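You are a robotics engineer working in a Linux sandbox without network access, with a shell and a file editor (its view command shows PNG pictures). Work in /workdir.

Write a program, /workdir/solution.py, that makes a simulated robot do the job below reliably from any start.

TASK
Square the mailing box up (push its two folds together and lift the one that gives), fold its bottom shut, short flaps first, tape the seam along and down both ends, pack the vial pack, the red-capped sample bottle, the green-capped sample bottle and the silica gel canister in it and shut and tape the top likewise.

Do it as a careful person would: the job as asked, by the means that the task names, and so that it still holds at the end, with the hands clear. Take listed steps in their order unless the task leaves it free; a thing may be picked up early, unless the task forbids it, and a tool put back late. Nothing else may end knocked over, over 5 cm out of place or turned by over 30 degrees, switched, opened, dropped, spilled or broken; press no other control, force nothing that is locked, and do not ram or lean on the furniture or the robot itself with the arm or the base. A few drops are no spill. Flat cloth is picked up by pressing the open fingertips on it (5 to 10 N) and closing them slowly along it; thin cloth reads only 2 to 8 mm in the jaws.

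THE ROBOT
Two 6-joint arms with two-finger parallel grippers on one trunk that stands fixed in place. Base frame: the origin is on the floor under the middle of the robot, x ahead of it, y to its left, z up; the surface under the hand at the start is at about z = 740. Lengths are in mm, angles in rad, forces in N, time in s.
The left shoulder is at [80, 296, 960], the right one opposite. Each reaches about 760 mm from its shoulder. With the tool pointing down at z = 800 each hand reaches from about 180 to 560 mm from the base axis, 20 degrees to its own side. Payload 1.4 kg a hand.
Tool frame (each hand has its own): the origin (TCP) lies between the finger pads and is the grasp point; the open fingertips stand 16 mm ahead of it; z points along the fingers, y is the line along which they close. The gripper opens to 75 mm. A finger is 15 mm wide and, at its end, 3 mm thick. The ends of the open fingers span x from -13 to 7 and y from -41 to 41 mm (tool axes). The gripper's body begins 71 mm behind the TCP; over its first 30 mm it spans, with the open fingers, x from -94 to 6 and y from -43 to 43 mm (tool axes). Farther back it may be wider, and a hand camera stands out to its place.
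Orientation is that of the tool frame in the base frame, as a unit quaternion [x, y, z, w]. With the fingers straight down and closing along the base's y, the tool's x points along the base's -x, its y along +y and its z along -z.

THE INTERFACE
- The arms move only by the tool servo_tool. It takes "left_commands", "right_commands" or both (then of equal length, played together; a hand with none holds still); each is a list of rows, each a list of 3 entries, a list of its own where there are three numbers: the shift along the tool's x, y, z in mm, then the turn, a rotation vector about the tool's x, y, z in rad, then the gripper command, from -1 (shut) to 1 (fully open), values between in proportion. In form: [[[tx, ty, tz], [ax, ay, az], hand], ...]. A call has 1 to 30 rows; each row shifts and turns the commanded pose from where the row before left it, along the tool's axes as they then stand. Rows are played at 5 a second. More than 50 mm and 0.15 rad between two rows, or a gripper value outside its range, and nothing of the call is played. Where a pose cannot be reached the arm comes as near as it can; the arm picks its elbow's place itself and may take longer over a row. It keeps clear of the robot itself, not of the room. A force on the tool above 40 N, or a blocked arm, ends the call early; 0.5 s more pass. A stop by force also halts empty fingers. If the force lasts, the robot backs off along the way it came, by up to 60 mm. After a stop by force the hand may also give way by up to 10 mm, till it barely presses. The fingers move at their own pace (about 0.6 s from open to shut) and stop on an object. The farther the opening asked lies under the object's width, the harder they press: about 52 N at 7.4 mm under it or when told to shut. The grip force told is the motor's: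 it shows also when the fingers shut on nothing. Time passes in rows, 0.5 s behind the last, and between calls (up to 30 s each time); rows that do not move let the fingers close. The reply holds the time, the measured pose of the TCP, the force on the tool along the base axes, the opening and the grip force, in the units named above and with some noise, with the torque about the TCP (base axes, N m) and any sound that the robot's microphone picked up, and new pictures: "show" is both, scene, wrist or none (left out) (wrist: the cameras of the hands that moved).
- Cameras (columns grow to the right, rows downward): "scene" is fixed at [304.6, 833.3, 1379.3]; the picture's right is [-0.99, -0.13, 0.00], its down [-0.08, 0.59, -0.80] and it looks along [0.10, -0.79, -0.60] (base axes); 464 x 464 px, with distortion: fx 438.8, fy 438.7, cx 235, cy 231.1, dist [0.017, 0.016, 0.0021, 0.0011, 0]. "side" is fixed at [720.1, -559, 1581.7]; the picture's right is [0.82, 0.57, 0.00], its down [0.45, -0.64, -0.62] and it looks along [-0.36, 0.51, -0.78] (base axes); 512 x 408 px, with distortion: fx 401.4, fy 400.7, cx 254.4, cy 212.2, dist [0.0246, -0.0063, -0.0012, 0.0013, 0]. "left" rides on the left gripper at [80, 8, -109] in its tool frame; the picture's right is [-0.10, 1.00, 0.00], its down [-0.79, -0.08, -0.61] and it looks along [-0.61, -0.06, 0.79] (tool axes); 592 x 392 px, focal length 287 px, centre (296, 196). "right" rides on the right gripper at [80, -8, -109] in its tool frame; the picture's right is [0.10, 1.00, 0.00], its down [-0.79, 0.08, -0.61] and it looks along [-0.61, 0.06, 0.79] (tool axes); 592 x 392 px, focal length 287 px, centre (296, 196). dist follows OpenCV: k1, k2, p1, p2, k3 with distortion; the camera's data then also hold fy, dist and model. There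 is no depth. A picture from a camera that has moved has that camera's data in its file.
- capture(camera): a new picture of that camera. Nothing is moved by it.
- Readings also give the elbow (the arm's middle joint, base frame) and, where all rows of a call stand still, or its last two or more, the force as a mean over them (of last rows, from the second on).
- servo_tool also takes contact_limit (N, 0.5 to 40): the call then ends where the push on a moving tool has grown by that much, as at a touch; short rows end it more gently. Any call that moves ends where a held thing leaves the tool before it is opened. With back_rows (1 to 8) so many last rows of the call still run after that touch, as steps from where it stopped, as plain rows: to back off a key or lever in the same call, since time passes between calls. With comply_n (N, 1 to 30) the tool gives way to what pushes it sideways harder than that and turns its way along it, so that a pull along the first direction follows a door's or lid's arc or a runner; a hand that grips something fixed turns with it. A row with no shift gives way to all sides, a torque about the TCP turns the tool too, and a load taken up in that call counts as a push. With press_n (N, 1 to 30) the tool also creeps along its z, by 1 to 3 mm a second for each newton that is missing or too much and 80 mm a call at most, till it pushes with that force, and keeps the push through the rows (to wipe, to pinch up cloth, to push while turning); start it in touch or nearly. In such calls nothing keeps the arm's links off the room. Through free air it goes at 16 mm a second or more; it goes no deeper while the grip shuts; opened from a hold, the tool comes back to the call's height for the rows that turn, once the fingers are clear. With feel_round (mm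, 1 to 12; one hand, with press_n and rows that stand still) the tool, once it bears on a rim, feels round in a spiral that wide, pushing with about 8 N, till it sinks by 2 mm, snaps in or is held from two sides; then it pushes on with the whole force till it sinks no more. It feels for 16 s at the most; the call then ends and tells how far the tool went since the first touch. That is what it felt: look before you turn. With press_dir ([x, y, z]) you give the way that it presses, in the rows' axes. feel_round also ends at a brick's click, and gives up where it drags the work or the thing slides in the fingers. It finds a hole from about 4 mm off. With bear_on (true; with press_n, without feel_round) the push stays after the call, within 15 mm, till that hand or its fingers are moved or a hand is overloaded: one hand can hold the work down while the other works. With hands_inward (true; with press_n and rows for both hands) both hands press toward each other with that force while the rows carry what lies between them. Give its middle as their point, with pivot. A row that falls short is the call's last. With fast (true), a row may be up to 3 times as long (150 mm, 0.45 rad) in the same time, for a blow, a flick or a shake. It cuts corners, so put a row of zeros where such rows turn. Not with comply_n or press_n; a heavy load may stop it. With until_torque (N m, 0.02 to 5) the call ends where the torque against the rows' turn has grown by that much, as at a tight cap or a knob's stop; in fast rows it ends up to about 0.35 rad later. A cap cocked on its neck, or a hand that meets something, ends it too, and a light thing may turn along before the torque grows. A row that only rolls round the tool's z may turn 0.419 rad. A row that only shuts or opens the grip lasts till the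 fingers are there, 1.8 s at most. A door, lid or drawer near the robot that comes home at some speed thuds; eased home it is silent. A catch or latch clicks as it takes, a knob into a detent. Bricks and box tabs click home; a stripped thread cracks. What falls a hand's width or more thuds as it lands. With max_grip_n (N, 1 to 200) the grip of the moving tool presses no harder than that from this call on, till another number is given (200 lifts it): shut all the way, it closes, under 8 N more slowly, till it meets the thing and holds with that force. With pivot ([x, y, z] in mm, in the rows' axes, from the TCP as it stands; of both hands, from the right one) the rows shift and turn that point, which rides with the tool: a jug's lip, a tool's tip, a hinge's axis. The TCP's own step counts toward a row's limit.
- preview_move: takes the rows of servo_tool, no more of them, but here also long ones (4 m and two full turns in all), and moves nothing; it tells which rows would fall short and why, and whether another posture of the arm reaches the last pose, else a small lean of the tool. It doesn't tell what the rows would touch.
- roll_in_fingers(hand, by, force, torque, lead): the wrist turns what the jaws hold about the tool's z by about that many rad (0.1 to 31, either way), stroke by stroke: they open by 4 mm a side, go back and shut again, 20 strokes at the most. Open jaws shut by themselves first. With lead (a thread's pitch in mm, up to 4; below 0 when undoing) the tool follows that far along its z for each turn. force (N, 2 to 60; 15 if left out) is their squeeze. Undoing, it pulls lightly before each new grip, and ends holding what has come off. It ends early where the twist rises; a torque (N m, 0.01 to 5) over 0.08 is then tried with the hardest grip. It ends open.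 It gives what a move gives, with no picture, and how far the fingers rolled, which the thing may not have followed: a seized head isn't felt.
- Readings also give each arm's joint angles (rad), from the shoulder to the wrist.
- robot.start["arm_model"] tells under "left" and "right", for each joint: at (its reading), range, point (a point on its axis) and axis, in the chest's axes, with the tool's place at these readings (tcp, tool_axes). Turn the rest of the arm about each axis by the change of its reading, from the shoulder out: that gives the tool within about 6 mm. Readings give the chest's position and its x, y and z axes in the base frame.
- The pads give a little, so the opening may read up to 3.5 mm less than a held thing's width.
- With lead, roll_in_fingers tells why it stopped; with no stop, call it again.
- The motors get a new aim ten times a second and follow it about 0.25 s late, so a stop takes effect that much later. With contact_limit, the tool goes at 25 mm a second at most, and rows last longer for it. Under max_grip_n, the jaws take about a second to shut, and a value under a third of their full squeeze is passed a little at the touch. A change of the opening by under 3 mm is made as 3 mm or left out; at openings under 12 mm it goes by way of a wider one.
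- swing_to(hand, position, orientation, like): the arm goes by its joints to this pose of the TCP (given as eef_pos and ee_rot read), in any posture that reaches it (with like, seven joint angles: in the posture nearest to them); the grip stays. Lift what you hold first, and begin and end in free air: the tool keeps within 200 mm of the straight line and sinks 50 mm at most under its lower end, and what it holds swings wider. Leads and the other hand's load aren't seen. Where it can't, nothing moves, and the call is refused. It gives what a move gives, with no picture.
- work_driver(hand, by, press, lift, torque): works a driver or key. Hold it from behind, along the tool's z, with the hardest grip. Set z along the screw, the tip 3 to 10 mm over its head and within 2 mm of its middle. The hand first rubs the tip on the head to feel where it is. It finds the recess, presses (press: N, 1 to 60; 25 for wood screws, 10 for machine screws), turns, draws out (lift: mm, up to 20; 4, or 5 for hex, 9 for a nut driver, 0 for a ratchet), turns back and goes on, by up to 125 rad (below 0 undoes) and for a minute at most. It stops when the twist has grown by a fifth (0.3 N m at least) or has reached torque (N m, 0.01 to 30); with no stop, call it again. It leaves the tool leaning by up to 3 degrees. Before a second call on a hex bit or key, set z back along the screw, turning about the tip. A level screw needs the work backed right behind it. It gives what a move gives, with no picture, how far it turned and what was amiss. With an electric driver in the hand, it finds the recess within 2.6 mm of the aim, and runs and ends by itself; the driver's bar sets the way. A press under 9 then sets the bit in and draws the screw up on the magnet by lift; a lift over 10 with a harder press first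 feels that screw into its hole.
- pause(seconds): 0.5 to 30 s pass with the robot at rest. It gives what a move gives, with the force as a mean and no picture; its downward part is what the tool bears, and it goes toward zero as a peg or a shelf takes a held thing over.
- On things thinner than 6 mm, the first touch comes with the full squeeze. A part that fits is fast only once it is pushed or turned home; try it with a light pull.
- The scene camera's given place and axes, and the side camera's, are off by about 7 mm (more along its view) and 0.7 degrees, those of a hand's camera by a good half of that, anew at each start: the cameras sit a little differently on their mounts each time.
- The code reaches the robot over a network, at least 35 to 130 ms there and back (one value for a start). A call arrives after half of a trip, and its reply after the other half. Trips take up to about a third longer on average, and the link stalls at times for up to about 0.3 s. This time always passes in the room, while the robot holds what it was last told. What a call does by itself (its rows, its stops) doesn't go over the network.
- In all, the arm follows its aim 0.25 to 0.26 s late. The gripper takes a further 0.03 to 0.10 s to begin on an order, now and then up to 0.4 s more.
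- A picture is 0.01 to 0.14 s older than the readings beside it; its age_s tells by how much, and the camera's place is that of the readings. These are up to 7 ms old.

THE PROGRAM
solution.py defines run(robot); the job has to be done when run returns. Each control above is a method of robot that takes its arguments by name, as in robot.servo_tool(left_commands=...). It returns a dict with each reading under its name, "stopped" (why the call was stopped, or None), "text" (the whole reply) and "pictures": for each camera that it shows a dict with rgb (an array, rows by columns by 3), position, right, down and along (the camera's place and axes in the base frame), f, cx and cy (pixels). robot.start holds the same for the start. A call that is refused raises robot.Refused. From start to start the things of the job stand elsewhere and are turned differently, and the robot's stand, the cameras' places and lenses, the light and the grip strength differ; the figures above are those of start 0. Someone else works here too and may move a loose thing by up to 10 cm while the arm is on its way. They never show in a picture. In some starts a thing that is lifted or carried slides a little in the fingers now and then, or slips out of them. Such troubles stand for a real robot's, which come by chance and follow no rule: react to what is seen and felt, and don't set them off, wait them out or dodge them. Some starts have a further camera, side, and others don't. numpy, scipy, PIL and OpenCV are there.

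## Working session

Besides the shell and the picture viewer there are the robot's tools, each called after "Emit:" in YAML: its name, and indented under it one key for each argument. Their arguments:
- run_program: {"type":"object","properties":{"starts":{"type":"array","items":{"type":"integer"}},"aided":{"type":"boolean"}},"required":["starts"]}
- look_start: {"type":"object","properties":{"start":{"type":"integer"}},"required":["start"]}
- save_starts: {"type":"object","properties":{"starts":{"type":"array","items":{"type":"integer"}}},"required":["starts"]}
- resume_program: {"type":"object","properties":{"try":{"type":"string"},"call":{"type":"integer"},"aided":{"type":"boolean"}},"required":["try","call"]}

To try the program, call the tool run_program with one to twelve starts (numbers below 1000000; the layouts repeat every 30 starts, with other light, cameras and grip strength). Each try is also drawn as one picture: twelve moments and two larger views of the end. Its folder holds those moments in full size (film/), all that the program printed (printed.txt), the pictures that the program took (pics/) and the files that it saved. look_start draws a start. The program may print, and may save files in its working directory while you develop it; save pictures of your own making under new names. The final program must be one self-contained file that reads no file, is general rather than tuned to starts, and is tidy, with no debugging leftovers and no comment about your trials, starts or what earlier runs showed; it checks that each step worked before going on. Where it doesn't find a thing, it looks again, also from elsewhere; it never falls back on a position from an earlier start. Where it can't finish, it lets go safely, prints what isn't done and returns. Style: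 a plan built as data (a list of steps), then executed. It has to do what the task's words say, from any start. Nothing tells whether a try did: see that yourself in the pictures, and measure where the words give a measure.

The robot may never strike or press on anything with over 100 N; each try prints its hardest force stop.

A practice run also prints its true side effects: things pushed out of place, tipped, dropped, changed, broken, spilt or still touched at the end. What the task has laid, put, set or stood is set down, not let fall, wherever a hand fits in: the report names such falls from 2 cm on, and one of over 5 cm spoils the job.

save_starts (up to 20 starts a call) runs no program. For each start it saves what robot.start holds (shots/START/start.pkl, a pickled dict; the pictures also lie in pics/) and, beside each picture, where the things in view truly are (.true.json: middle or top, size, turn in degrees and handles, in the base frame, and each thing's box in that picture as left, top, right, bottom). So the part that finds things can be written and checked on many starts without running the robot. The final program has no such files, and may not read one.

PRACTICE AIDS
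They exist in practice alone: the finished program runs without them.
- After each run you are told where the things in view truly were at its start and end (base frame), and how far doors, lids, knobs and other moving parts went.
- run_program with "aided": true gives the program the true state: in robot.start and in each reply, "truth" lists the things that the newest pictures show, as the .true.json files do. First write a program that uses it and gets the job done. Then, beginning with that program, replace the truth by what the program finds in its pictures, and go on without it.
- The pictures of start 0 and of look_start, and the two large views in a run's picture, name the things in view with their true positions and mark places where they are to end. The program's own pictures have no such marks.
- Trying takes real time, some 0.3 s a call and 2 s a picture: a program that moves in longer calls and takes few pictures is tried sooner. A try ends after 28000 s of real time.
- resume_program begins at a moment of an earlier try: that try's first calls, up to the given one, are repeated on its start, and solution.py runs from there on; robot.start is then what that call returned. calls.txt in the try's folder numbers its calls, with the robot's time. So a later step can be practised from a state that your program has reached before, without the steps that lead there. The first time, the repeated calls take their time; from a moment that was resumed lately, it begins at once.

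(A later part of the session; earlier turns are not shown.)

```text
truly, parts that move: mailing box back bottom flap turns from 90 (shut) to 0 (open) degrees: 0 at the start, -15.5 to 90.3 on the way, 90 at the end; mailing box front bottom flap turns from 90 (shut) to 0 (open) degrees: 0 at the start, -1.2 to 90.3 on the way, 90 at the end; mailing box left bottom flap turns from 90 (shut) to 0 (open) degrees: 0 at the start, 0 to 153.5 on the way, 89.7 at the end; mailing box back wall turns from 90 (shut) to 0 (open) degrees: 178 at the start, 45 to 178 on the way, 92.2 at the end; mailing box left wall turns from 90 (shut) to 0 (open) degrees: 2 at the start, 2 to 135 on the way, 87.8 at the end; mailing box back top flap turns from 90 (shut) to 0 (open) degrees: 0 at the start, -0.7 to 90.4 on the way, 90 at the end; mailing box front top flap turns from 90 (shut) to 0 (open) degrees: 0 at the start, -14.9 to 90.4 on the way, 90.3 at the end; mailing box left top flap turns from 90 (shut) to 0 (open) degrees: 0 at the start, 0 to 152.8 on the way, 92.9 at the end
The box is packed, shut and taped.
real 2125 s 86 pics

start 165: the program ran to its end; ended at 1230 s after 596 calls; force stops 0; side effects: none; picture: runs/092_start165/film.png
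truly, at the start (base frame, mm): mailing box middle [460.0, 5.0, 742.0], turned -90.0 degrees; vial pack middle [532.0, 170.0, 759.0], turned -170.0 degrees; mailing box inside top [415.0, 5.0, 828.0], turned -90.0 degrees; red-capped sample bottle middle [312.0, -313.0, 775.0], turned -61.0 degrees; green-capped sample bottle middle [638.0, 181.0, 775.0], turned -172.0 degrees; silica gel canister middle [385.0, 313.0, 761.0], turned 95.0 degrees; mailing box back bottom flap middle [366.0, -165.0, 752.0], turned to 0.0 degrees (shut 90.0, open 0.0); mailing box front bottom flap middle [366.0, 5.0, 742.0], turned to 0.0 degrees (shut 90.0, open 0.0); mailing box left bottom flap middle [370.0, 40.0, 749.0], turned to 0.0 degrees (shut 90.0, open 0.0); mailing box right bottom flap middle [370.0, -200.0, 745.0], turned to -0.0 degrees (shut 90.0, open 0.0); mailing box back wall middle [460.0, -165.0, 752.0], turned to 178.0 degrees (shut 90.0, open 0.0); mailing box left wall middle [460.0, 40.0, 749.0], turned to 2.0 degrees (shut 90.0, open 0.0); mailing box right wall middle [460.0, -200.0, 745.0], turned to 2.0 degrees (shut 90.0, open 0.0); mailing box back top flap middle [554.0, -165.0, 752.0], turned to 0.0 degrees (shut 90.0, open 0.0); mailing box front top flap middle [554.0, 5.0, 742.0], turned to 0.0 degrees (shut 90.0, open 0.0); mailing box left top flap middle [550.0, 40.0, 749.0], turned to 0.0 degrees (shut 90.0, open 0.0)
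truly, at the end (base frame, mm): mailing box middle [499.0, -97.0, 792.0], turned -59.0 degrees; mailing box inside top [425.0, -141.0, 748.0], turned -59.0 degrees; red-capped sample bottle middle [425.0, -125.0, 779.0], turned 59.0 degrees; mailing box back top flap middle [390.0, -169.0, 843.0], turned to 90.0 degrees (shut 90.0, open 0.0); mailing box right top flap middle [465.0, -213.0, 838.0], turned to 91.3 degrees (shut 90.0, open 0.0); mailing box back wall middle [353.0, -191.0, 792.0], turned to 92.2 degrees (shut 90.0, open 0.0); mailing box left top flap middle [387.0, -75.0, 835.0], turned to 95.7 degrees (shut 90.0, open 0.0); mailing box front top flap middle [462.0, -119.0, 843.0], turned to 90.4 degrees (shut 90.0, open 0.0); mailing box right wall middle [488.0, -249.0, 792.0], turned to 87.8 degrees (shut 90.0, open 0.0); mailing box back bottom flap middle [390.0, -169.0, 742.0], turned to 90.0 degrees (shut 90.0, open 0.0); mailing box left wall middle [364.0, -39.0, 792.0], turned to 87.8 degrees (shut 90.0, open 0.0); mailing box left bottom flap middle [387.0, -76.0, 745.0], turned to 89.7 degrees (shut 90.0, open 0.0); mailing box front bottom flap middle [462.0, -119.0, 742.0], turned to 90.0 degrees (shut 90.0, open 0.0); blue tape gun middle [486.0, -465.0, 769.0], turned 5.0 degrees
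truly, parts that move: mailing box back bottom flap turns from 90 (shut) to 0 (open) degrees: 0 at the start, -15.7 to 90.3 on the way, 90 at the end; mailing box front bottom flap turns from 90 (shut) to 0 (open) degrees: 0 at the start, 0 to 90.4 on the way, 90 at the end; mailing box left bottom flap turns from 90 (shut) to 0 (open) degrees: 0 at the start, 0 to 156.1 on the way, 89.7 at the end; mailing box right bottom flap turns from 90 (shut) to 0 (open) degrees: -0 at the start, -0 to 151.1 on the way, 89.7 at the end; mailing box back wall turns from 90 (shut) to 0 (open) degrees: 178 at the start, 45 to 178 on the way, 92.2 at the end; mailing box left wall turns from 90 (shut) to 0 (open) degrees: 2 at the start, 2 to 135 on the way, 87.8 at the end; mailing box right wall turns from 90 (shut) to 0 (open) degrees: 2 at the start, 2 to 135 on the way, 87.8 at the end; mailing box back top flap turns from 90 (shut) to 0 (open) degrees: 0 at the start, 0 to 90.3 on the way, 90 at the end
square the box up: the fold did not give
  !stop 154 stopped in row 2 (right hand): the arm was blocked (hand on something outside); the commanded pose is now the measured one
square the box up: a move was cut short (stopped in row 2 (right hand): the arm was blocked (hand on something outside); the commanded pose is now the measured one)
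The box is packed, shut and taped.
real 2109 s 87 pics

start 166: the program ran to its end; ended at 1129 s after 556 calls; force stops 0; side effects: none; picture: runs/092_start166/film.png
truly, at the start (base frame, mm): mailing box middle [493.0, 33.0, 742.0], turned -77.0 degrees; vial pack middle [559.0, 294.0, 759.0], turned -172.0 degrees; mailing box inside top [450.0, 24.0, 828.0], turned -77.0 degrees; red-capped sample bottle middle [336.0, -287.0, 775.0], turned -86.0 degrees; green-capped sample bottle middle [517.0, 371.0, 775.0], turned 166.0 degrees; silica gel canister middle [383.0, 214.0, 761.0], turned 37.0 degrees; mailing box front bottom flap middle [402.0, 13.0, 742.0], turned to 0.0 degrees (shut 90.0, open 0.0); mailing box back bottom flap middle [439.0, -153.0, 752.0], turned to 0.0 degrees (shut 90.0, open 0.0); mailing box left bottom flap middle [398.0, 48.0, 749.0], turned to 0.0 degrees (shut 90.0, open 0.0); mailing box right bottom flap middle [450.0, -186.0, 745.0], turned to -0.0 degrees (shut 90.0, open 0.0); mailing box back wall middle [530.0, -133.0, 752.0], turned to 178.0 degrees (shut 90.0, open 0.0); mailing box left wall middle [486.0, 68.0, 749.0], turned to 2.0 degrees (shut 90.0, open 0.0); mailing box right wall middle [538.0, -167.0, 745.0], turned to 2.0 degrees (shut 90.0, open 0.0); mailing box left top flap middle [574.0, 87.0, 749.0], turned to 0.0 degrees (shut 90.0, open 0.0); mailing box front top flap middle [585.0, 54.0, 742.0], turned to 0.0 degrees (shut 90.0, open 0.0); mailing box back top flap middle [622.0, -112.0, 752.0], turned to 0.0 degrees (shut 90.0, open 0.0)
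truly, at the end (base frame, mm): mailing box middle [495.0, -91.0, 792.0], turned -59.0 degrees; vial pack middle [468.0, -112.0, 766.0], turned 120.0 degrees; mailing box inside top [420.0, -135.0, 748.0], turned -59.0 degrees; red-capped sample bottle middle [423.0, -119.0, 779.0], turned 37.0 degrees; green-capped sample bottle middle [383.0, -142.0, 778.0], turned 102.0 degrees; silica gel canister middle [420.0, -161.0, 766.0], turned -5.0 degrees; mailing box back top flap middle [386.0, -163.0, 843.0], turned to 90.2 degrees (shut 90.0, open 0.0); mailing box right top flap middle [461.0, -206.0, 836.0], turned to 94.3 degrees (shut 90.0, open 0.0); mailing box back wall middle [349.0, -185.0, 792.0], turned to 92.1 degrees (shut 90.0, open 0.0); mailing box front top flap middle [458.0, -113.0, 843.0], turned to 90.4 degrees (shut 90.0, open 0.0); mailing box left top flap middle [383.0, -69.0, 836.0], turned to 94.0 degrees (shut 90.0, open 0.0); mailing box right wall middle [484.0, -242.0, 792.0], turned to 87.9 degrees (shut 90.0, open 0.0); mailing box back bottom flap middle [386.0, -163.0, 742.0], turned to 90.0 degrees (shut 90.0, open 0.0); mailing box left wall middle [359.0, -33.0, 792.0], turned to 87.9 degrees (shut 90.0, open 0.0); mailing box right bottom flap middle [461.0, -206.0, 745.0], turned to 89.7 degrees (shut 90.0, open 0.0); mailing box left bottom flap middle [383.0, -69.0, 745.0], turned to 89.7 degrees (shut 90.0, open 0.0)
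truly, parts that move: mailing box front bottom flap turns from 90 (shut) to 0 (open) degrees: 0 at the start, 0 to 90.3 on the way, 90 at the end; mailing box back bottom flap turns from 90 (shut) to 0 (open) degrees: 0 at the start, -15.9 to 90.4 on the way, 90 at the end; mailing box left bottom flap turns from 90 (shut) to 0 (open) degrees: 0 at the start, 0 to 153.4 on the way, 89.7 at the end; mailing box right bottom flap turns from 90 (shut) to 0 (open) degrees: -0 at the start, -0 to 153.3 on the way, 89.7 at the end; mailing box back wall turns from 90 (shut) to 0 (open) degrees: 178 at the start, 45 to 178 on the way, 92.1 at the end; mailing box left wall turns from 90 (shut) to 0 (open) degrees: 2 at the start, 2 to 135 on the way, 87.9 at the end; mailing box right wall turns from 90 (shut) to 0 (open) degrees: 2 at the start, 2 to 135 on the way, 87.9 at the end; mailing box left top flap turns from 90 (shut) to 0 (open) degrees: 0 at the start, 0 to 154.9 on the way, 94 at the end
make room: vial pack: there is no room to take the vial pack
The box is packed, shut and taped.
real 1983 s 83 pics

start 167: the program ran to its end; ended at 1106 s after 558 calls; force stops 0; side effects: none; picture: runs/092_start167/film.png
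truly, at the start (base frame, mm): mailing box middle [364.0, -23.0, 742.0], turned -94.0 degrees; vial pack middle [351.0, 168.0, 759.0], turned 63.0 degrees; mailing box inside top [320.0, -20.0, 828.0], turned -94.0 degrees; red-capped sample bottle middle [293.0, -354.0, 775.0], turned -71.0 degrees; green-capped sample bottle middle [342.0, 255.0, 775.0], turned 164.0 degrees; silica gel canister middle [578.0, 84.0, 761.0], turned -38.0 degrees; mailing box back wall middle [353.0, -192.0, 752.0], turned to 178.0 degrees (shut 90.0, open 0.0); mailing box back bottom flap middle [259.0, -186.0, 752.0], turned to 0.0 degrees (shut 90.0, open 0.0); mailing box right wall middle [350.0, -228.0, 745.0], turned to 2.0 degrees (shut 90.0, open 0.0); mailing box right bottom flap middle [261.0, -221.0, 745.0], turned to -0.0 degrees (shut 90.0, open 0.0); mailing box left bottom flap middle [277.0, 18.0, 749.0], turned to 0.0 degrees (shut 90.0, open 0.0); mailing box front bottom flap middle [270.0, -17.0, 742.0], turned to 0.0 degrees (shut 90.0, open 0.0); mailing box left wall middle [366.0, 12.0, 749.0], turned to 2.0 degrees (shut 90.0, open 0.0); mailing box back top flap middle [446.0, -199.0, 752.0], turned to 0.0 degrees (shut 90.0, open 0.0); mailing box right top flap middle [440.0, -233.0, 745.0], turned to -0.0 degrees (shut 90.0, open 0.0); mailing box front top flap middle [458.0, -29.0, 742.0], turned to 0.0 degrees (shut 90.0, open 0.0)
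truly, at the end (base frame, mm): mailing box middle [499.0, -101.0, 792.0], turned -59.0 degrees; mailing box back top flap middle [390.0, -174.0, 843.0], turned to 90.1 degrees (shut 90.0, open 0.0); mailing box right top flap middle [465.0, -217.0, 838.0], turned to 92.0 degrees (shut 90.0, open 0.0); mailing box back wall middle [353.0, -196.0, 792.0], turned to 92.3 degrees (shut 90.0, open 0.0); mailing box left top flap middle [387.0, -80.0, 837.0], turned to 93.3 degrees (shut 90.0, open 0.0); mailing box front top flap middle [462.0, -123.0, 843.0], turned to 90.3 degrees (shut 90.0, open 0.0); mailing box right wall middle [489.0, -253.0, 792.0], turned to 87.7 degrees (shut 90.0, open 0.0); mailing box left wall middle [364.0, -44.0, 792.0], turned to 87.7 degrees (shut 90.0, open 0.0)
truly, parts that move: mailing box back wall turns from 90 (shut) to 0 (open) degrees: 178 at the start, 45 to 178 on the way, 92.3 at the end; mailing box back bottom flap turns from 90 (shut) to 0 (open) degrees: 0 at the start, -15.1 to 90.3 on the way, 90 at the end; mailing box right wall turns from 90 (shut) to 0 (open) degrees: 2 at the start, 2 to 135 on the way, 87.7 at the end; mailing box right bottom flap turns from 90 (shut) to 0 (open) degrees: -0 at the start, -0 to 147.1 on the way, 89.7 at the end; mailing box left bottom flap turns from 90 (shut) to 0 (open) degrees: 0 at the start, 0 to 157.2 on the way, 89.7 at the end; mailing box front bottom flap turns from 90 (shut) to 0 (open) degrees: 0 at the start, 0 to 90.3 on the way, 90 at the end; mailing box left wall turns from 90 (shut) to 0 (open) degrees: 2 at the start, 2 to 135 on the way, 87.7 at the end; mailing box back top flap turns from 90 (shut) to 0 (open) degrees: 0 at the start, 0 to 90.3 on the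 way, 90.1 at the end
The box is packed, shut and taped.
real 2021 s 96 pics

start 168: the program ran to its end; ended at 1131 s after 561 calls; force stops 0; side effects: none; picture: runs/092_start168/film.png
truly, at the start (base frame, mm): mailing box middle [510.0, 46.0, 742.0], turned -87.0 degrees; vial pack middle [542.0, 305.0, 759.0], turned 179.0 degrees; mailing box inside top [465.0, 44.0, 828.0], turned -87.0 degrees; red-capped sample bottle middle [423.0, -270.0, 775.0], turned 53.0 degrees; green-capped sample bottle middle [663.0, 296.0, 775.0], turned 58.0 degrees; silica gel canister middle [445.0, 225.0, 761.0], turned 28.0 degrees; mailing box left bottom flap middle [418.0, 76.0, 749.0], turned to 0.0 degrees (shut 90.0, open 0.0); mailing box back bottom flap middle [425.0, -129.0, 752.0], turned to 0.0 degrees (shut 90.0, open 0.0); mailing box right bottom flap middle [430.0, -164.0, 745.0], turned to -0.0 degrees (shut 90.0, open 0.0); mailing box front bottom flap middle [416.0, 41.0, 742.0], turned to 0.0 degrees (shut 90.0, open 0.0); mailing box left wall middle [508.0, 81.0, 749.0], turned to 2.0 degrees (shut 90.0, open 0.0); mailing box back wall middle [518.0, -124.0, 752.0], turned to 178.0 degrees (shut 90.0, open 0.0); mailing box right wall middle [520.0, -159.0, 745.0], turned to 2.0 degrees (shut 90.0, open 0.0); mailing box left top flap middle [598.0, 86.0, 749.0], turned to 0.0 degrees (shut 90.0, open 0.0); mailing box front top flap middle [603.0, 51.0, 742.0], turned to 0.0 degrees (shut 90.0, open 0.0); mailing box back top flap middle [612.0, -119.0, 752.0], turned to 0.0 degrees (shut 90.0, open 0.0)
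truly, at the end (base frame, mm): mailing box middle [494.0, -97.0, 792.0], turned -60.0 degrees; mailing box back top flap middle [382.0, -164.0, 843.0], turned to 90.0 degrees (shut 90.0, open 0.0); mailing box right top flap middle [458.0, -210.0, 838.0], turned to 92.1 degrees (shut 90.0, open 0.0); mailing box back wall middle [345.0, -186.0, 792.0], turned to 91.0 degrees (shut 90.0, open 0.0); mailing box front top flap middle [457.0, -119.0, 843.0], turned to 90.4 degrees (shut 90.0, open 0.0); mailing box left top flap middle [381.0, -73.0, 836.0], turned to 93.8 degrees (shut 90.0, open 0.0); mailing box right wall middle [480.0, -247.0, 792.0], turned to 89.0 degrees (shut 90.0, open 0.0); mailing box left wall middle [359.0, -36.0, 792.0], turned to 89.0 degrees (shut 90.0, open 0.0); blue tape gun middle [465.0, -383.0, 769.0], turned 0.0 degrees
truly, parts that move: mailing box left bottom flap turns from 90 (shut) to 0 (open) degrees: 0 at the start, 0 to 151.7 on the way, 89.7 at the end; mailing box back bottom flap turns from 90 (shut) to 0 (open) degrees: 0 at the start, -16.1 to 90.4 on the way, 89.9 at the end; mailing box right bottom flap turns from 90 (shut) to 0 (open) degrees: -0 at the start, -0 to 153.2 on the way, 89.7 at the end; mailing box front bottom flap turns from 90 (shut) to 0 (open) degrees: 0 at the start, -0.7 to 90.4 on the way, 90 at the end; mailing box left wall turns from 90 (shut) to 0 (open) degrees: 2 at the start, 2 to 135 on the way, 89 at the end; mailing box back wall turns from 90 (shut) to 0 (open) degrees: 178 at the start, 45 to 178 on the way, 91 at the end; mailing box right wall turns from 90 (shut) to 0 (open) degrees: 2 at the start, 2 to 135 on the way, 89 at the end; mailing box left top flap turns from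 90 (shut) to 0 (open) degrees: 0 at the start, 0 to 154.3 on the way, 93.8 at the end
The box is packed, shut and taped.
real 2131 s 96 pics

start 169: the program ran to its end; ended at 1110 s after 548 calls; force stops 0; side effects: none; picture: runs/092_start169/film.png
truly, at the start (base frame, mm): vial pack middle [387.0, 219.0, 759.0], turned 98.0 degrees; mailing box inside top [429.0, 6.0, 828.0], turned -96.0 degrees; red-capped sample bottle middle [301.0, -335.0, 775.0], turned 125.0 degrees; green-capped sample bottle middle [279.0, 212.0, 775.0], turned -74.0 degrees; silica gel canister middle [475.0, 181.0, 761.0], turned 164.0 degrees; mailing box back bottom flap middle [363.0, -158.0, 752.0], turned to 0.0 degrees (shut 90.0, open 0.0); mailing box right bottom flap middle [363.0, -194.0, 745.0], turned to -0.0 degrees (shut 90.0, open 0.0); mailing box back wall middle [456.0, -168.0, 752.0], turned to 178.0 degrees (shut 90.0, open 0.0); mailing box right wall middle [452.0, -203.0, 745.0], turned to 2.0 degrees (shut 90.0, open 0.0); mailing box front bottom flap middle [380.0, 11.0, 742.0], turned to 0.0 degrees (shut 90.0, open 0.0); mailing box left bottom flap middle [387.0, 45.0, 749.0], turned to 0.0 degrees (shut 90.0, open 0.0); mailing box left wall middle [477.0, 36.0, 749.0], turned to 2.0 degrees (shut 90.0, open 0.0); mailing box back top flap middle [549.0, -178.0, 752.0], turned to 0.0 degrees (shut 90.0, open 0.0); mailing box right top flap middle [542.0, -212.0, 745.0], turned to -0.0 degrees (shut 90.0, open 0.0); mailing box front top flap middle [567.0, -9.0, 742.0], turned to 0.0 degrees (shut 90.0, open 0.0); mailing box left top flap middle [566.0, 27.0, 749.0], turned to 0.0 degrees (shut 90.0, open 0.0)
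truly, at the end (base frame, mm): mailing box middle [491.0, -96.0, 792.0], turned -60.0 degrees; vial pack middle [462.0, -119.0, 764.0], turned -60.0 degrees; mailing box inside top [416.0, -139.0, 748.0], turned -60.0 degrees; red-capped sample bottle middle [418.0, -126.0, 779.0], turned -101.0 degrees; silica gel canister middle [414.0, -170.0, 767.0], turned 119.0 degrees; mailing box back top flap middle [381.0, -167.0, 843.0], turned to 89.9 degrees (shut 90.0, open 0.0); mailing box right top flap middle [455.0, -211.0, 838.0], turned to 91.3 degrees (shut 90.0, open 0.0); mailing box back wall middle [344.0, -188.0, 792.0], turned to 92.2 degrees (shut 90.0, open 0.0); mailing box front top flap middle [454.0, -118.0, 843.0], turned to 90.4 degrees (shut 90.0, open 0.0); mailing box left top flap middle [380.0, -73.0, 836.0], turned to 94.7 degrees (shut 90.0, open 0.0); mailing box right wall middle [478.0, -248.0, 792.0], turned to 87.8 degrees (shut 90.0, open 0.0); mailing box left wall middle [357.0, -36.0, 792.0], turned to 87.8 degrees (shut 90.0, open 0.0); blue tape gun middle [512.0, -464.0, 769.0], turned 28.0 degrees
truly, parts that move: mailing box back bottom flap turns from 90 (shut) to 0 (open) degrees: 0 at the start, -16.2 to 90.3 on the way, 89.9 at the end; mailing box right bottom flap turns from 90 (shut) to 0 (open) degrees: -0 at the start, -0 to 148.9 on the way, 89.7 at the end; mailing box back wall turns from 90 (shut) to 0 (open) degrees: 178 at the start, 45 to 178 on the way, 92.2 at the end; mailing box right wall turns from 90 (shut) to 0 (open) degrees: 2 at the start, 2 to 135 on the way, 87.8 at the end; mailing box front bottom flap turns from 90 (shut) to 0 (open) degrees: 0 at the start, -1.6 to 90.3 on the way, 90 at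 the end; mailing box left bottom flap turns from 90 (shut) to 0 (open) degrees: 0 at the start, 0 to 158.7 on the way, 89.8 at the end; mailing box left wall turns from 90 (shut) to 0 (open) degrees: 2 at the start, 2 to 135 on the way, 87.8 at the end; mailing box back top flap turns from 90 (shut) to 0 (open) degrees: 0 at the start, 0 to 90.3 on the way, 89.9 at the end
The box is packed, shut and taped.
real 1904 s 87 pics

start 170: the program ran to its end; ended at 1181 s after 566 calls; force stops 0; side effects: none; picture: runs/092_start170/film.png
truly, at the start (base frame, mm): mailing box middle [510.0, 55.0, 742.0], turned -90.0 degrees; vial pack middle [431.0, 339.0, 759.0], turned -53.0 degrees; mailing box inside top [465.0, 55.0, 828.0], turned -90.0 degrees; red-capped sample bottle middle [485.0, -280.0, 775.0], turned 120.0 degrees; green-capped sample bottle middle [642.0, 258.0, 775.0], turned -166.0 degrees; silica gel canister middle [406.0, 202.0, 761.0], turned -3.0 degrees; mailing box back bottom flap middle [416.0, -115.0, 752.0], turned to 0.0 degrees (shut 90.0, open 0.0); mailing box front bottom flap middle [416.0, 55.0, 742.0], turned to 0.0 degrees (shut 90.0, open 0.0); mailing box right bottom flap middle [420.0, -150.0, 745.0], turned to -0.0 degrees (shut 90.0, open 0.0); mailing box left bottom flap middle [420.0, 90.0, 749.0], turned to 0.0 degrees (shut 90.0, open 0.0); mailing box back wall middle [510.0, -115.0, 752.0], turned to 178.0 degrees (shut 90.0, open 0.0); mailing box right wall middle [510.0, -150.0, 745.0], turned to 2.0 degrees (shut 90.0, open 0.0); mailing box left wall middle [510.0, 90.0, 749.0], turned to 2.0 degrees (shut 90.0, open 0.0); mailing box back top flap middle [604.0, -115.0, 752.0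], turned to 0.0 degrees (shut 90.0, open 0.0); mailing box right top flap middle [600.0, -150.0, 745.0], turned to -0.0 degrees (shut 90.0, open 0.0); mailing box front top flap middle [604.0, 55.0, 742.0], turned to 0.0 degrees (shut 90.0, open 0.0)
truly, at the end (base frame, mm): mailing box middle [494.0, -99.0, 792.0], turned -60.0 degrees; vial pack middle [464.0, -116.0, 766.0], turned -60.0 degrees; red-capped sample bottle middle [423.0, -127.0, 778.0], turned -122.0 degrees; silica gel canister middle [420.0, -169.0, 766.0], turned -47.0 degrees; mailing box back top flap middle [385.0, -170.0, 843.0], turned to 90.1 degrees (shut 90.0, open 0.0); mailing box right top flap middle [460.0, -214.0, 838.0], turned to 91.5 degrees (shut 90.0, open 0.0); mailing box back wall middle [348.0, -192.0, 792.0], turned to 92.1 degrees (shut 90.0, open 0.0); mailing box front top flap middle [457.0, -120.0, 843.0], turned to 90.3 degrees (shut 90.0, open 0.0); mailing box left top flap middle [382.0, -77.0, 837.0], turned to 93.1 degrees (shut 90.0, open 0.0); mailing box right wall middle [483.0, -250.0, 792.0], turned to 87.9 degrees (shut 90.0, open 0.0); mailing box left wall middle [359.0, -40.0, 792.0], turned to 87.9 degrees (shut 90.0, open 0.0); blue tape gun middle [524.0, -406.0, 769.0], turned 2.0 degrees
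truly, parts that move: mailing box back bottom flap turns from 90 (shut) to 0 (open) degrees: 0 at the start, -15.6 to 90.3 on the way, 90 at the end; mailing box front bottom flap turns from 90 (shut) to 0 (open) degrees: 0 at the start, -2 to 90.4 on the way, 90 at the end; mailing box right bottom flap turns from 90 (shut) to 0 (open) degrees: -0 at the start, -0 to 149.5 on the way, 89.7 at the end; mailing box left bottom flap turns from 90 (shut) to 0 (open) degrees: 0 at the start, 0 to 156.9 on the way, 89.7 at the end; mailing box back wall turns from 90 (shut) to 0 (open) degrees: 178 at the start, 45 to 178 on the way, 92.1 at the end; mailing box right wall turns from 90 (shut) to 0 (open) degrees: 2 at the start, 2 to 135 on the way, 87.9 at the end; mailing box left wall turns from 90 (shut) to 0 (open) degrees: 2 at the start, 2 to 135 on the way, 87.9 at the end; mailing box back top flap turns from 90 (shut) to 0 (open) degrees: 0 at the start, 0 to 90.3 on the way, 90.1 at the end
The box is packed, shut and taped.
real 2013 s 84 pics

start 171: the program ran to its end; ended at 1133 s after 582 calls; force stops 0; side effects: none; picture: runs/092_start171/film.png
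truly, at the start (base frame, mm): mailing box middle [441.0, 33.0, 742.0], turned -68.0 degrees; vial pack middle [408.0, 296.0, 759.0], turned 31.0 degrees; mailing box inside top [399.0, 17.0, 828.0], turned -68.0 degrees; red-capped sample bottle middle [475.0, -305.0, 775.0], turned 94.0 degrees; green-capped sample bottle middle [596.0, 288.0, 775.0], turned -62.0 degrees; silica gel canister middle [596.0, 222.0, 761.0], turned -92.0 degrees; mailing box back bottom flap middle [417.0, -159.0, 752.0], turned to 0.0 degrees (shut 90.0, open 0.0); mailing box front bottom flap middle [354.0, -2.0, 742.0], turned to 0.0 degrees (shut 90.0, open 0.0); mailing box left bottom flap middle [344.0, 32.0, 749.0], turned to 0.0 degrees (shut 90.0, open 0.0); mailing box right bottom flap middle [433.0, -191.0, 745.0], turned to -0.0 degrees (shut 90.0, open 0.0); mailing box left wall middle [428.0, 66.0, 749.0], turned to 2.0 degrees (shut 90.0, open 0.0); mailing box back wall middle [504.0, -125.0, 752.0], turned to 178.0 degrees (shut 90.0, open 0.0); mailing box right wall middle [517.0, -158.0, 745.0], turned to 2.0 degrees (shut 90.0, open 0.0); mailing box left top flap middle [511.0, 99.0, 749.0], turned to 0.0 degrees (shut 90.0, open 0.0); mailing box front top flap middle [528.0, 68.0, 742.0], turned to 0.0 degrees (shut 90.0, open 0.0); mailing box back top flap middle [591.0, -90.0, 752.0], turned to 0.0 degrees (shut 90.0, open 0.0)
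truly, at the end (base frame, mm): mailing box middle [489.0, -90.0, 792.0], turned -60.0 degrees; mailing box back top flap middle [378.0, -159.0, 843.0], turned to 89.9 degrees (shut 90.0, open 0.0); mailing box right top flap middle [452.0, -204.0, 837.0], turned to 92.2 degrees (shut 90.0, open 0.0); mailing box back wall middle [341.0, -181.0, 792.0], turned to 92.2 degrees (shut 90.0, open 0.0); mailing box front top flap middle [451.0, -111.0, 843.0], turned to 90.3 degrees (shut 90.0, open 0.0); mailing box left top flap middle [377.0, -66.0, 837.0], turned to 92.6 degrees (shut 90.0, open 0.0); mailing box right wall middle [475.0, -241.0, 792.0], turned to 87.8 degrees (shut 90.0, open 0.0); mailing box left wall middle [354.0, -29.0, 792.0], turned to 87.8 degrees (shut 90.0, open 0.0); blue tape gun middle [497.0, -418.0, 769.0], turned -1.0 degrees
truly, parts that move: mailing box back bottom flap turns from 90 (shut) to 0 (open) degrees: 0 at the start, -16.2 to 90.4 on the way, 90 at the end; mailing box front bottom flap turns from 90 (shut) to 0 (open) degrees: 0 at the start, 0 to 90.3 on the way, 90 at the end; mailing box left bottom flap turns from 90 (shut) to 0 (open) degrees: 0 at the start, 0 to 150.9 on the way, 89.7 at the end; mailing box right bottom flap turns from 90 (shut) to 0 (open) degrees: -0 at the start, -0 to 156.3 on the way, 89.7 at the end; mailing box left wall turns from 90 (shut) to 0 (open) degrees: 2 at the start, 2 to 135 on the way, 87.8 at the end; mailing box back wall turns from 90 (shut) to 0 (open) degrees: 178 at the start, 45 to 178 on the way, 92.2 at the end; mailing box right wall turns from 90 (shut) to 0 (open) degrees: 2 at the start, 2 to 135 on the way, 87.8 at the end; mailing box left top flap turns from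 90 (shut) to 0 (open) degrees: 0 at the start, 0 to 152.7 on the way, 92.6 at the end
The box is packed, shut and taped.
real 2093 s 106 pics

start 172: the program ran to its end; ended at 1129 s after 602 calls; force stops 0; side effects: none; picture: runs/092_start172/film.png
truly, at the start (base frame, mm): mailing box middle [458.0, 144.0, 742.0], turned -86.0 degrees; vial pack middle [572.0, 382.0, 759.0], turned 10.0 degrees; mailing box inside top [414.0, 141.0, 828.0], turned -86.0 degrees; red-capped sample bottle middle [357.0, -192.0, 775.0], turned 11.0 degrees; green-capped sample bottle middle [359.0, 326.0, 775.0], turned -171.0 degrees; silica gel canister middle [475.0, 359.0, 761.0], turned -99.0 degrees; mailing box back bottom flap middle [376.0, -32.0, 752.0], turned to 0.0 degrees (shut 90.0, open 0.0); mailing box back wall middle [470.0, -25.0, 752.0], turned to 178.0 degrees (shut 90.0, open 0.0); mailing box front bottom flap middle [364.0, 137.0, 742.0], turned to 0.0 degrees (shut 90.0, open 0.0); mailing box left bottom flap middle [366.0, 173.0, 749.0], turned to 0.0 degrees (shut 90.0, open 0.0); mailing box left wall middle [456.0, 179.0, 749.0], turned to 2.0 degrees (shut 90.0, open 0.0); mailing box back top flap middle [563.0, -19.0, 752.0], turned to 0.0 degrees (shut 90.0, open 0.0); mailing box front top flap middle [552.0, 150.0, 742.0], turned to 0.0 degrees (shut 90.0, open 0.0); mailing box left top flap middle [545.0, 185.0, 749.0], turned to 0.0 degrees (shut 90.0, open 0.0)
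truly, at the end (base frame, mm): mailing box middle [502.0, -80.0, 792.0], turned -58.0 degrees; vial pack middle [474.0, -100.0, 766.0], turned -58.0 degrees; red-capped sample bottle middle [430.0, -110.0, 778.0], turned 114.0 degrees; green-capped sample bottle middle [393.0, -137.0, 778.0], turned 126.0 degrees; silica gel canister middle [431.0, -156.0, 767.0], turned -165.0 degrees; mailing box back top flap middle [385.0, -162.0, 872.0], turned to 47.6 degrees (shut 90.0, open 0.0); mailing box right top flap middle [471.0, -197.0, 838.0], turned to 92.1 degrees (shut 90.0, open 0.0); mailing box back wall middle [359.0, -179.0, 792.0], turned to 92.2 degrees (shut 90.0, open 0.0); mailing box front top flap middle [475.0, -97.0, 873.0], turned to 46.9 degrees (shut 90.0, open 0.0); mailing box left top flap middle [389.0, -62.0, 835.0], turned to 95.9 degrees (shut 90.0, open 0.0); mailing box right wall middle [495.0, -233.0, 792.0], turned to 87.8 degrees (shut 90.0, open 0.0); mailing box back bottom flap middle [395.0, -156.0, 742.0], turned to 90.0 degrees (shut 90.0, open 0.0); mailing box left wall middle [365.0, -27.0, 792.0], turned to 87.8 degrees (shut 90.0, open 0.0); mailing box left bottom flap middle [389.0, -62.0, 745.0], turned to 89.7 degrees (shut 90.0, open 0.0); mailing box front bottom flap middle [465.0, -104.0, 742.0], turned to 90.0 degrees (shut 90.0, open 0.0)
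truly, parts that move: mailing box back bottom flap turns from 90 (shut) to 0 (open) degrees: 0 at the start, -15.9 to 90.4 on the way, 90 at the end; mailing box back wall turns from 90 (shut) to 0 (open) degrees: 178 at the start, 45 to 178 on the way, 92.2 at the end; mailing box front bottom flap turns from 90 (shut) to 0 (open) degrees: 0 at the start, -0.1 to 90.3 on the way, 90 at the end; mailing box left bottom flap turns from 90 (shut) to 0 (open) degrees: 0 at the start, 0 to 153.7 on the way, 89.7 at the end; mailing box left wall turns from 90 (shut) to 0 (open) degrees: 2 at the start, 2 to 135 on the way, 87.8 at the end; mailing box back top flap turns from 90 (shut) to 0 (open) degrees: 0 at the start, 0 to 81.6 on the way, 47.6 at the end; mailing box front top flap turns from 90 (shut) to 0 (open) degrees: 0 at the start, -15.1 to 80.7 on the way, 46.9 at the end; mailing box left top flap turns from 90 (shut) to 0 (open) degrees: 0 at the start, 0 to 157.4 on the way, 95.9 at the end
  !stop 474 stopped in row 7 (right hand): the held thing left the tool; the commanded pose is now the measured one
top: tape the seam: a move was cut short (stopped in row 7 (right hand): the held thing left the tool; the commanded pose is now the measured one)
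top: tape the seam: the tape gun is not in sight
top: tape the seam: the tape gun is not in sight
top: tape the seam: the tape gun is not in sight
top: tape the seam: the tape gun is not in sight
Not done: top: tape the seam; put the tape gun back
real 1909 s 139 pics

start 173: the program ran to its end; ended at 1299 s after 670 calls; force stops 0; side effects: none; picture: runs/092_start173/film.png
truly, at the start (base frame, mm): vial pack middle [369.0, 324.0, 759.0], turned -168.0 degrees; mailing box inside top [539.0, 57.0, 828.0], turned -167.0 degrees; red-capped sample bottle middle [424.0, -290.0, 775.0], turned 141.0 degrees; green-capped sample bottle middle [309.0, 234.0, 775.0], turned -157.0 degrees; silica gel canister middle [505.0, 249.0, 761.0], turned -23.0 degrees; mailing box right top flap middle [369.0, -120.0, 745.0], turned to -0.0 degrees (shut 90.0, open 0.0); mailing box right wall middle [349.0, -32.0, 745.0], turned to 2.0 degrees (shut 90.0, open 0.0); mailing box back top flap middle [404.0, -116.0, 752.0], turned to 0.0 degrees (shut 90.0, open 0.0); mailing box back wall middle [383.0, -25.0, 752.0], turned to 178.0 degrees (shut 90.0, open 0.0); mailing box right bottom flap middle [329.0, 55.0, 745.0], turned to -0.0 degrees (shut 90.0, open 0.0); mailing box back bottom flap middle [363.0, 67.0, 752.0], turned to 0.0 degrees (shut 90.0, open 0.0); mailing box front bottom flap middle [528.0, 105.0, 742.0], turned to 0.0 degrees (shut 90.0, open 0.0); mailing box front top flap middle [570.0, -78.0, 742.0], turned to 0.0 degrees (shut 90.0, open 0.0); mailing box left bottom flap middle [563.0, 109.0, 749.0], turned to 0.0 degrees (shut 90.0, open 0.0); mailing box left top flap middle [603.0, -66.0, 749.0], turned to 0.0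 degrees (shut 90.0, open 0.0); mailing box left wall middle [583.0, 21.0, 749.0], turned to 2.0 degrees (shut 90.0, open 0.0)
truly, at the end (base frame, mm): mailing box middle [492.0, -95.0, 792.0], turned -59.0 degrees; mailing box back top flap middle [384.0, -168.0, 843.0], turned to 89.8 degrees (shut 90.0, open 0.0); mailing box right top flap middle [458.0, -211.0, 837.0], turned to 92.8 degrees (shut 90.0, open 0.0); mailing box back wall middle [346.0, -190.0, 792.0], turned to 92.2 degrees (shut 90.0, open 0.0); mailing box left top flap middle [380.0, -74.0, 835.0], turned to 95.0 degrees (shut 90.0, open 0.0); mailing box front top flap middle [455.0, -117.0, 843.0], turned to 90.4 degrees (shut 90.0, open 0.0); mailing box right wall middle [482.0, -247.0, 792.0], turned to 87.8 degrees (shut 90.0, open 0.0); mailing box left wall middle [357.0, -38.0, 792.0], turned to 87.8 degrees (shut 90.0, open 0.0); blue tape gun middle [418.0, -407.0, 769.0], turned 3.0 degrees
truly, parts that move: mailing box right top flap turns from 90 (shut) to 0 (open) degrees: -0 at the start, -0.1 to 152.9 on the way, 92.8 at the end; mailing box right wall turns from 90 (shut) to 0 (open) degrees: 2 at the start, 2 to 135 on the way, 87.8 at the end; mailing box back top flap turns from 90 (shut) to 0 (open) degrees: 0 at the start, 0 to 90.2 on the way, 89.8 at the end; mailing box back wall turns from 90 (shut) to 0 (open) degrees: 178 at the start, 45 to 178 on the way, 92.2 at the end; mailing box right bottom flap turns from 90 (shut) to 0 (open) degrees: -0 at the start, -0.1 to 154.5 on the way, 89.7 at the end; mailing box back bottom flap turns from 90 (shut) to 0 (open) degrees: 0 at the start, -15.8 to 90.4 on the way, 90 at the end; mailing box front bottom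 flap turns from 90 (shut) to 0 (open) degrees: 0 at the start, -0.5 to 90 on the way, 90 at the end; mailing box front top flap turns from 90 (shut) to 0 (open) degrees: 0 at the start, -15.3 to 90.4 on the way, 90.4 at the end
  !stop 384 stopped in row 20 (right hand): the held thing left the tool; the commanded pose is now the measured one
pack the red-capped sample bottle: a move was cut short (stopped in row 20 (right hand): the held thing left the tool; the commanded pose is now the measured one)
The box is packed, shut and taped.
real 2276 s 122 pics
```

```bash
cd /workdir && ls && ls runs 2>/dev/null | tail -5; ls -d */ | head -30; wc -l src/*.py
```

```text
__pycache__
bd
col.py
exp
kin.py
lg
lib.py
lib_old.py
mk
mont.py
pic
pics
runs
shots
solution.py
src
start0
tmp
vis.py
092_start169
092_start170
092_start171
092_start172
092_start173
__pycache__/
exp/
pics/
runs/
shots/
src/
start0/
tmp/
   123 src/a_geom.py
   101 src/b_arm.py
   189 src/c_rig.py
   341 src/d_vision.py
   113 src/dev.py
   164 src/e_things.py
   163 src/f_job.py
   342 src/g_arrange.py
   179 src/h_box.py
   134 src/i_flaps.py
   300 src/j_tape.py
    67 src/k_pack.py
    85 src/z_plan.py
  2301 total
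```

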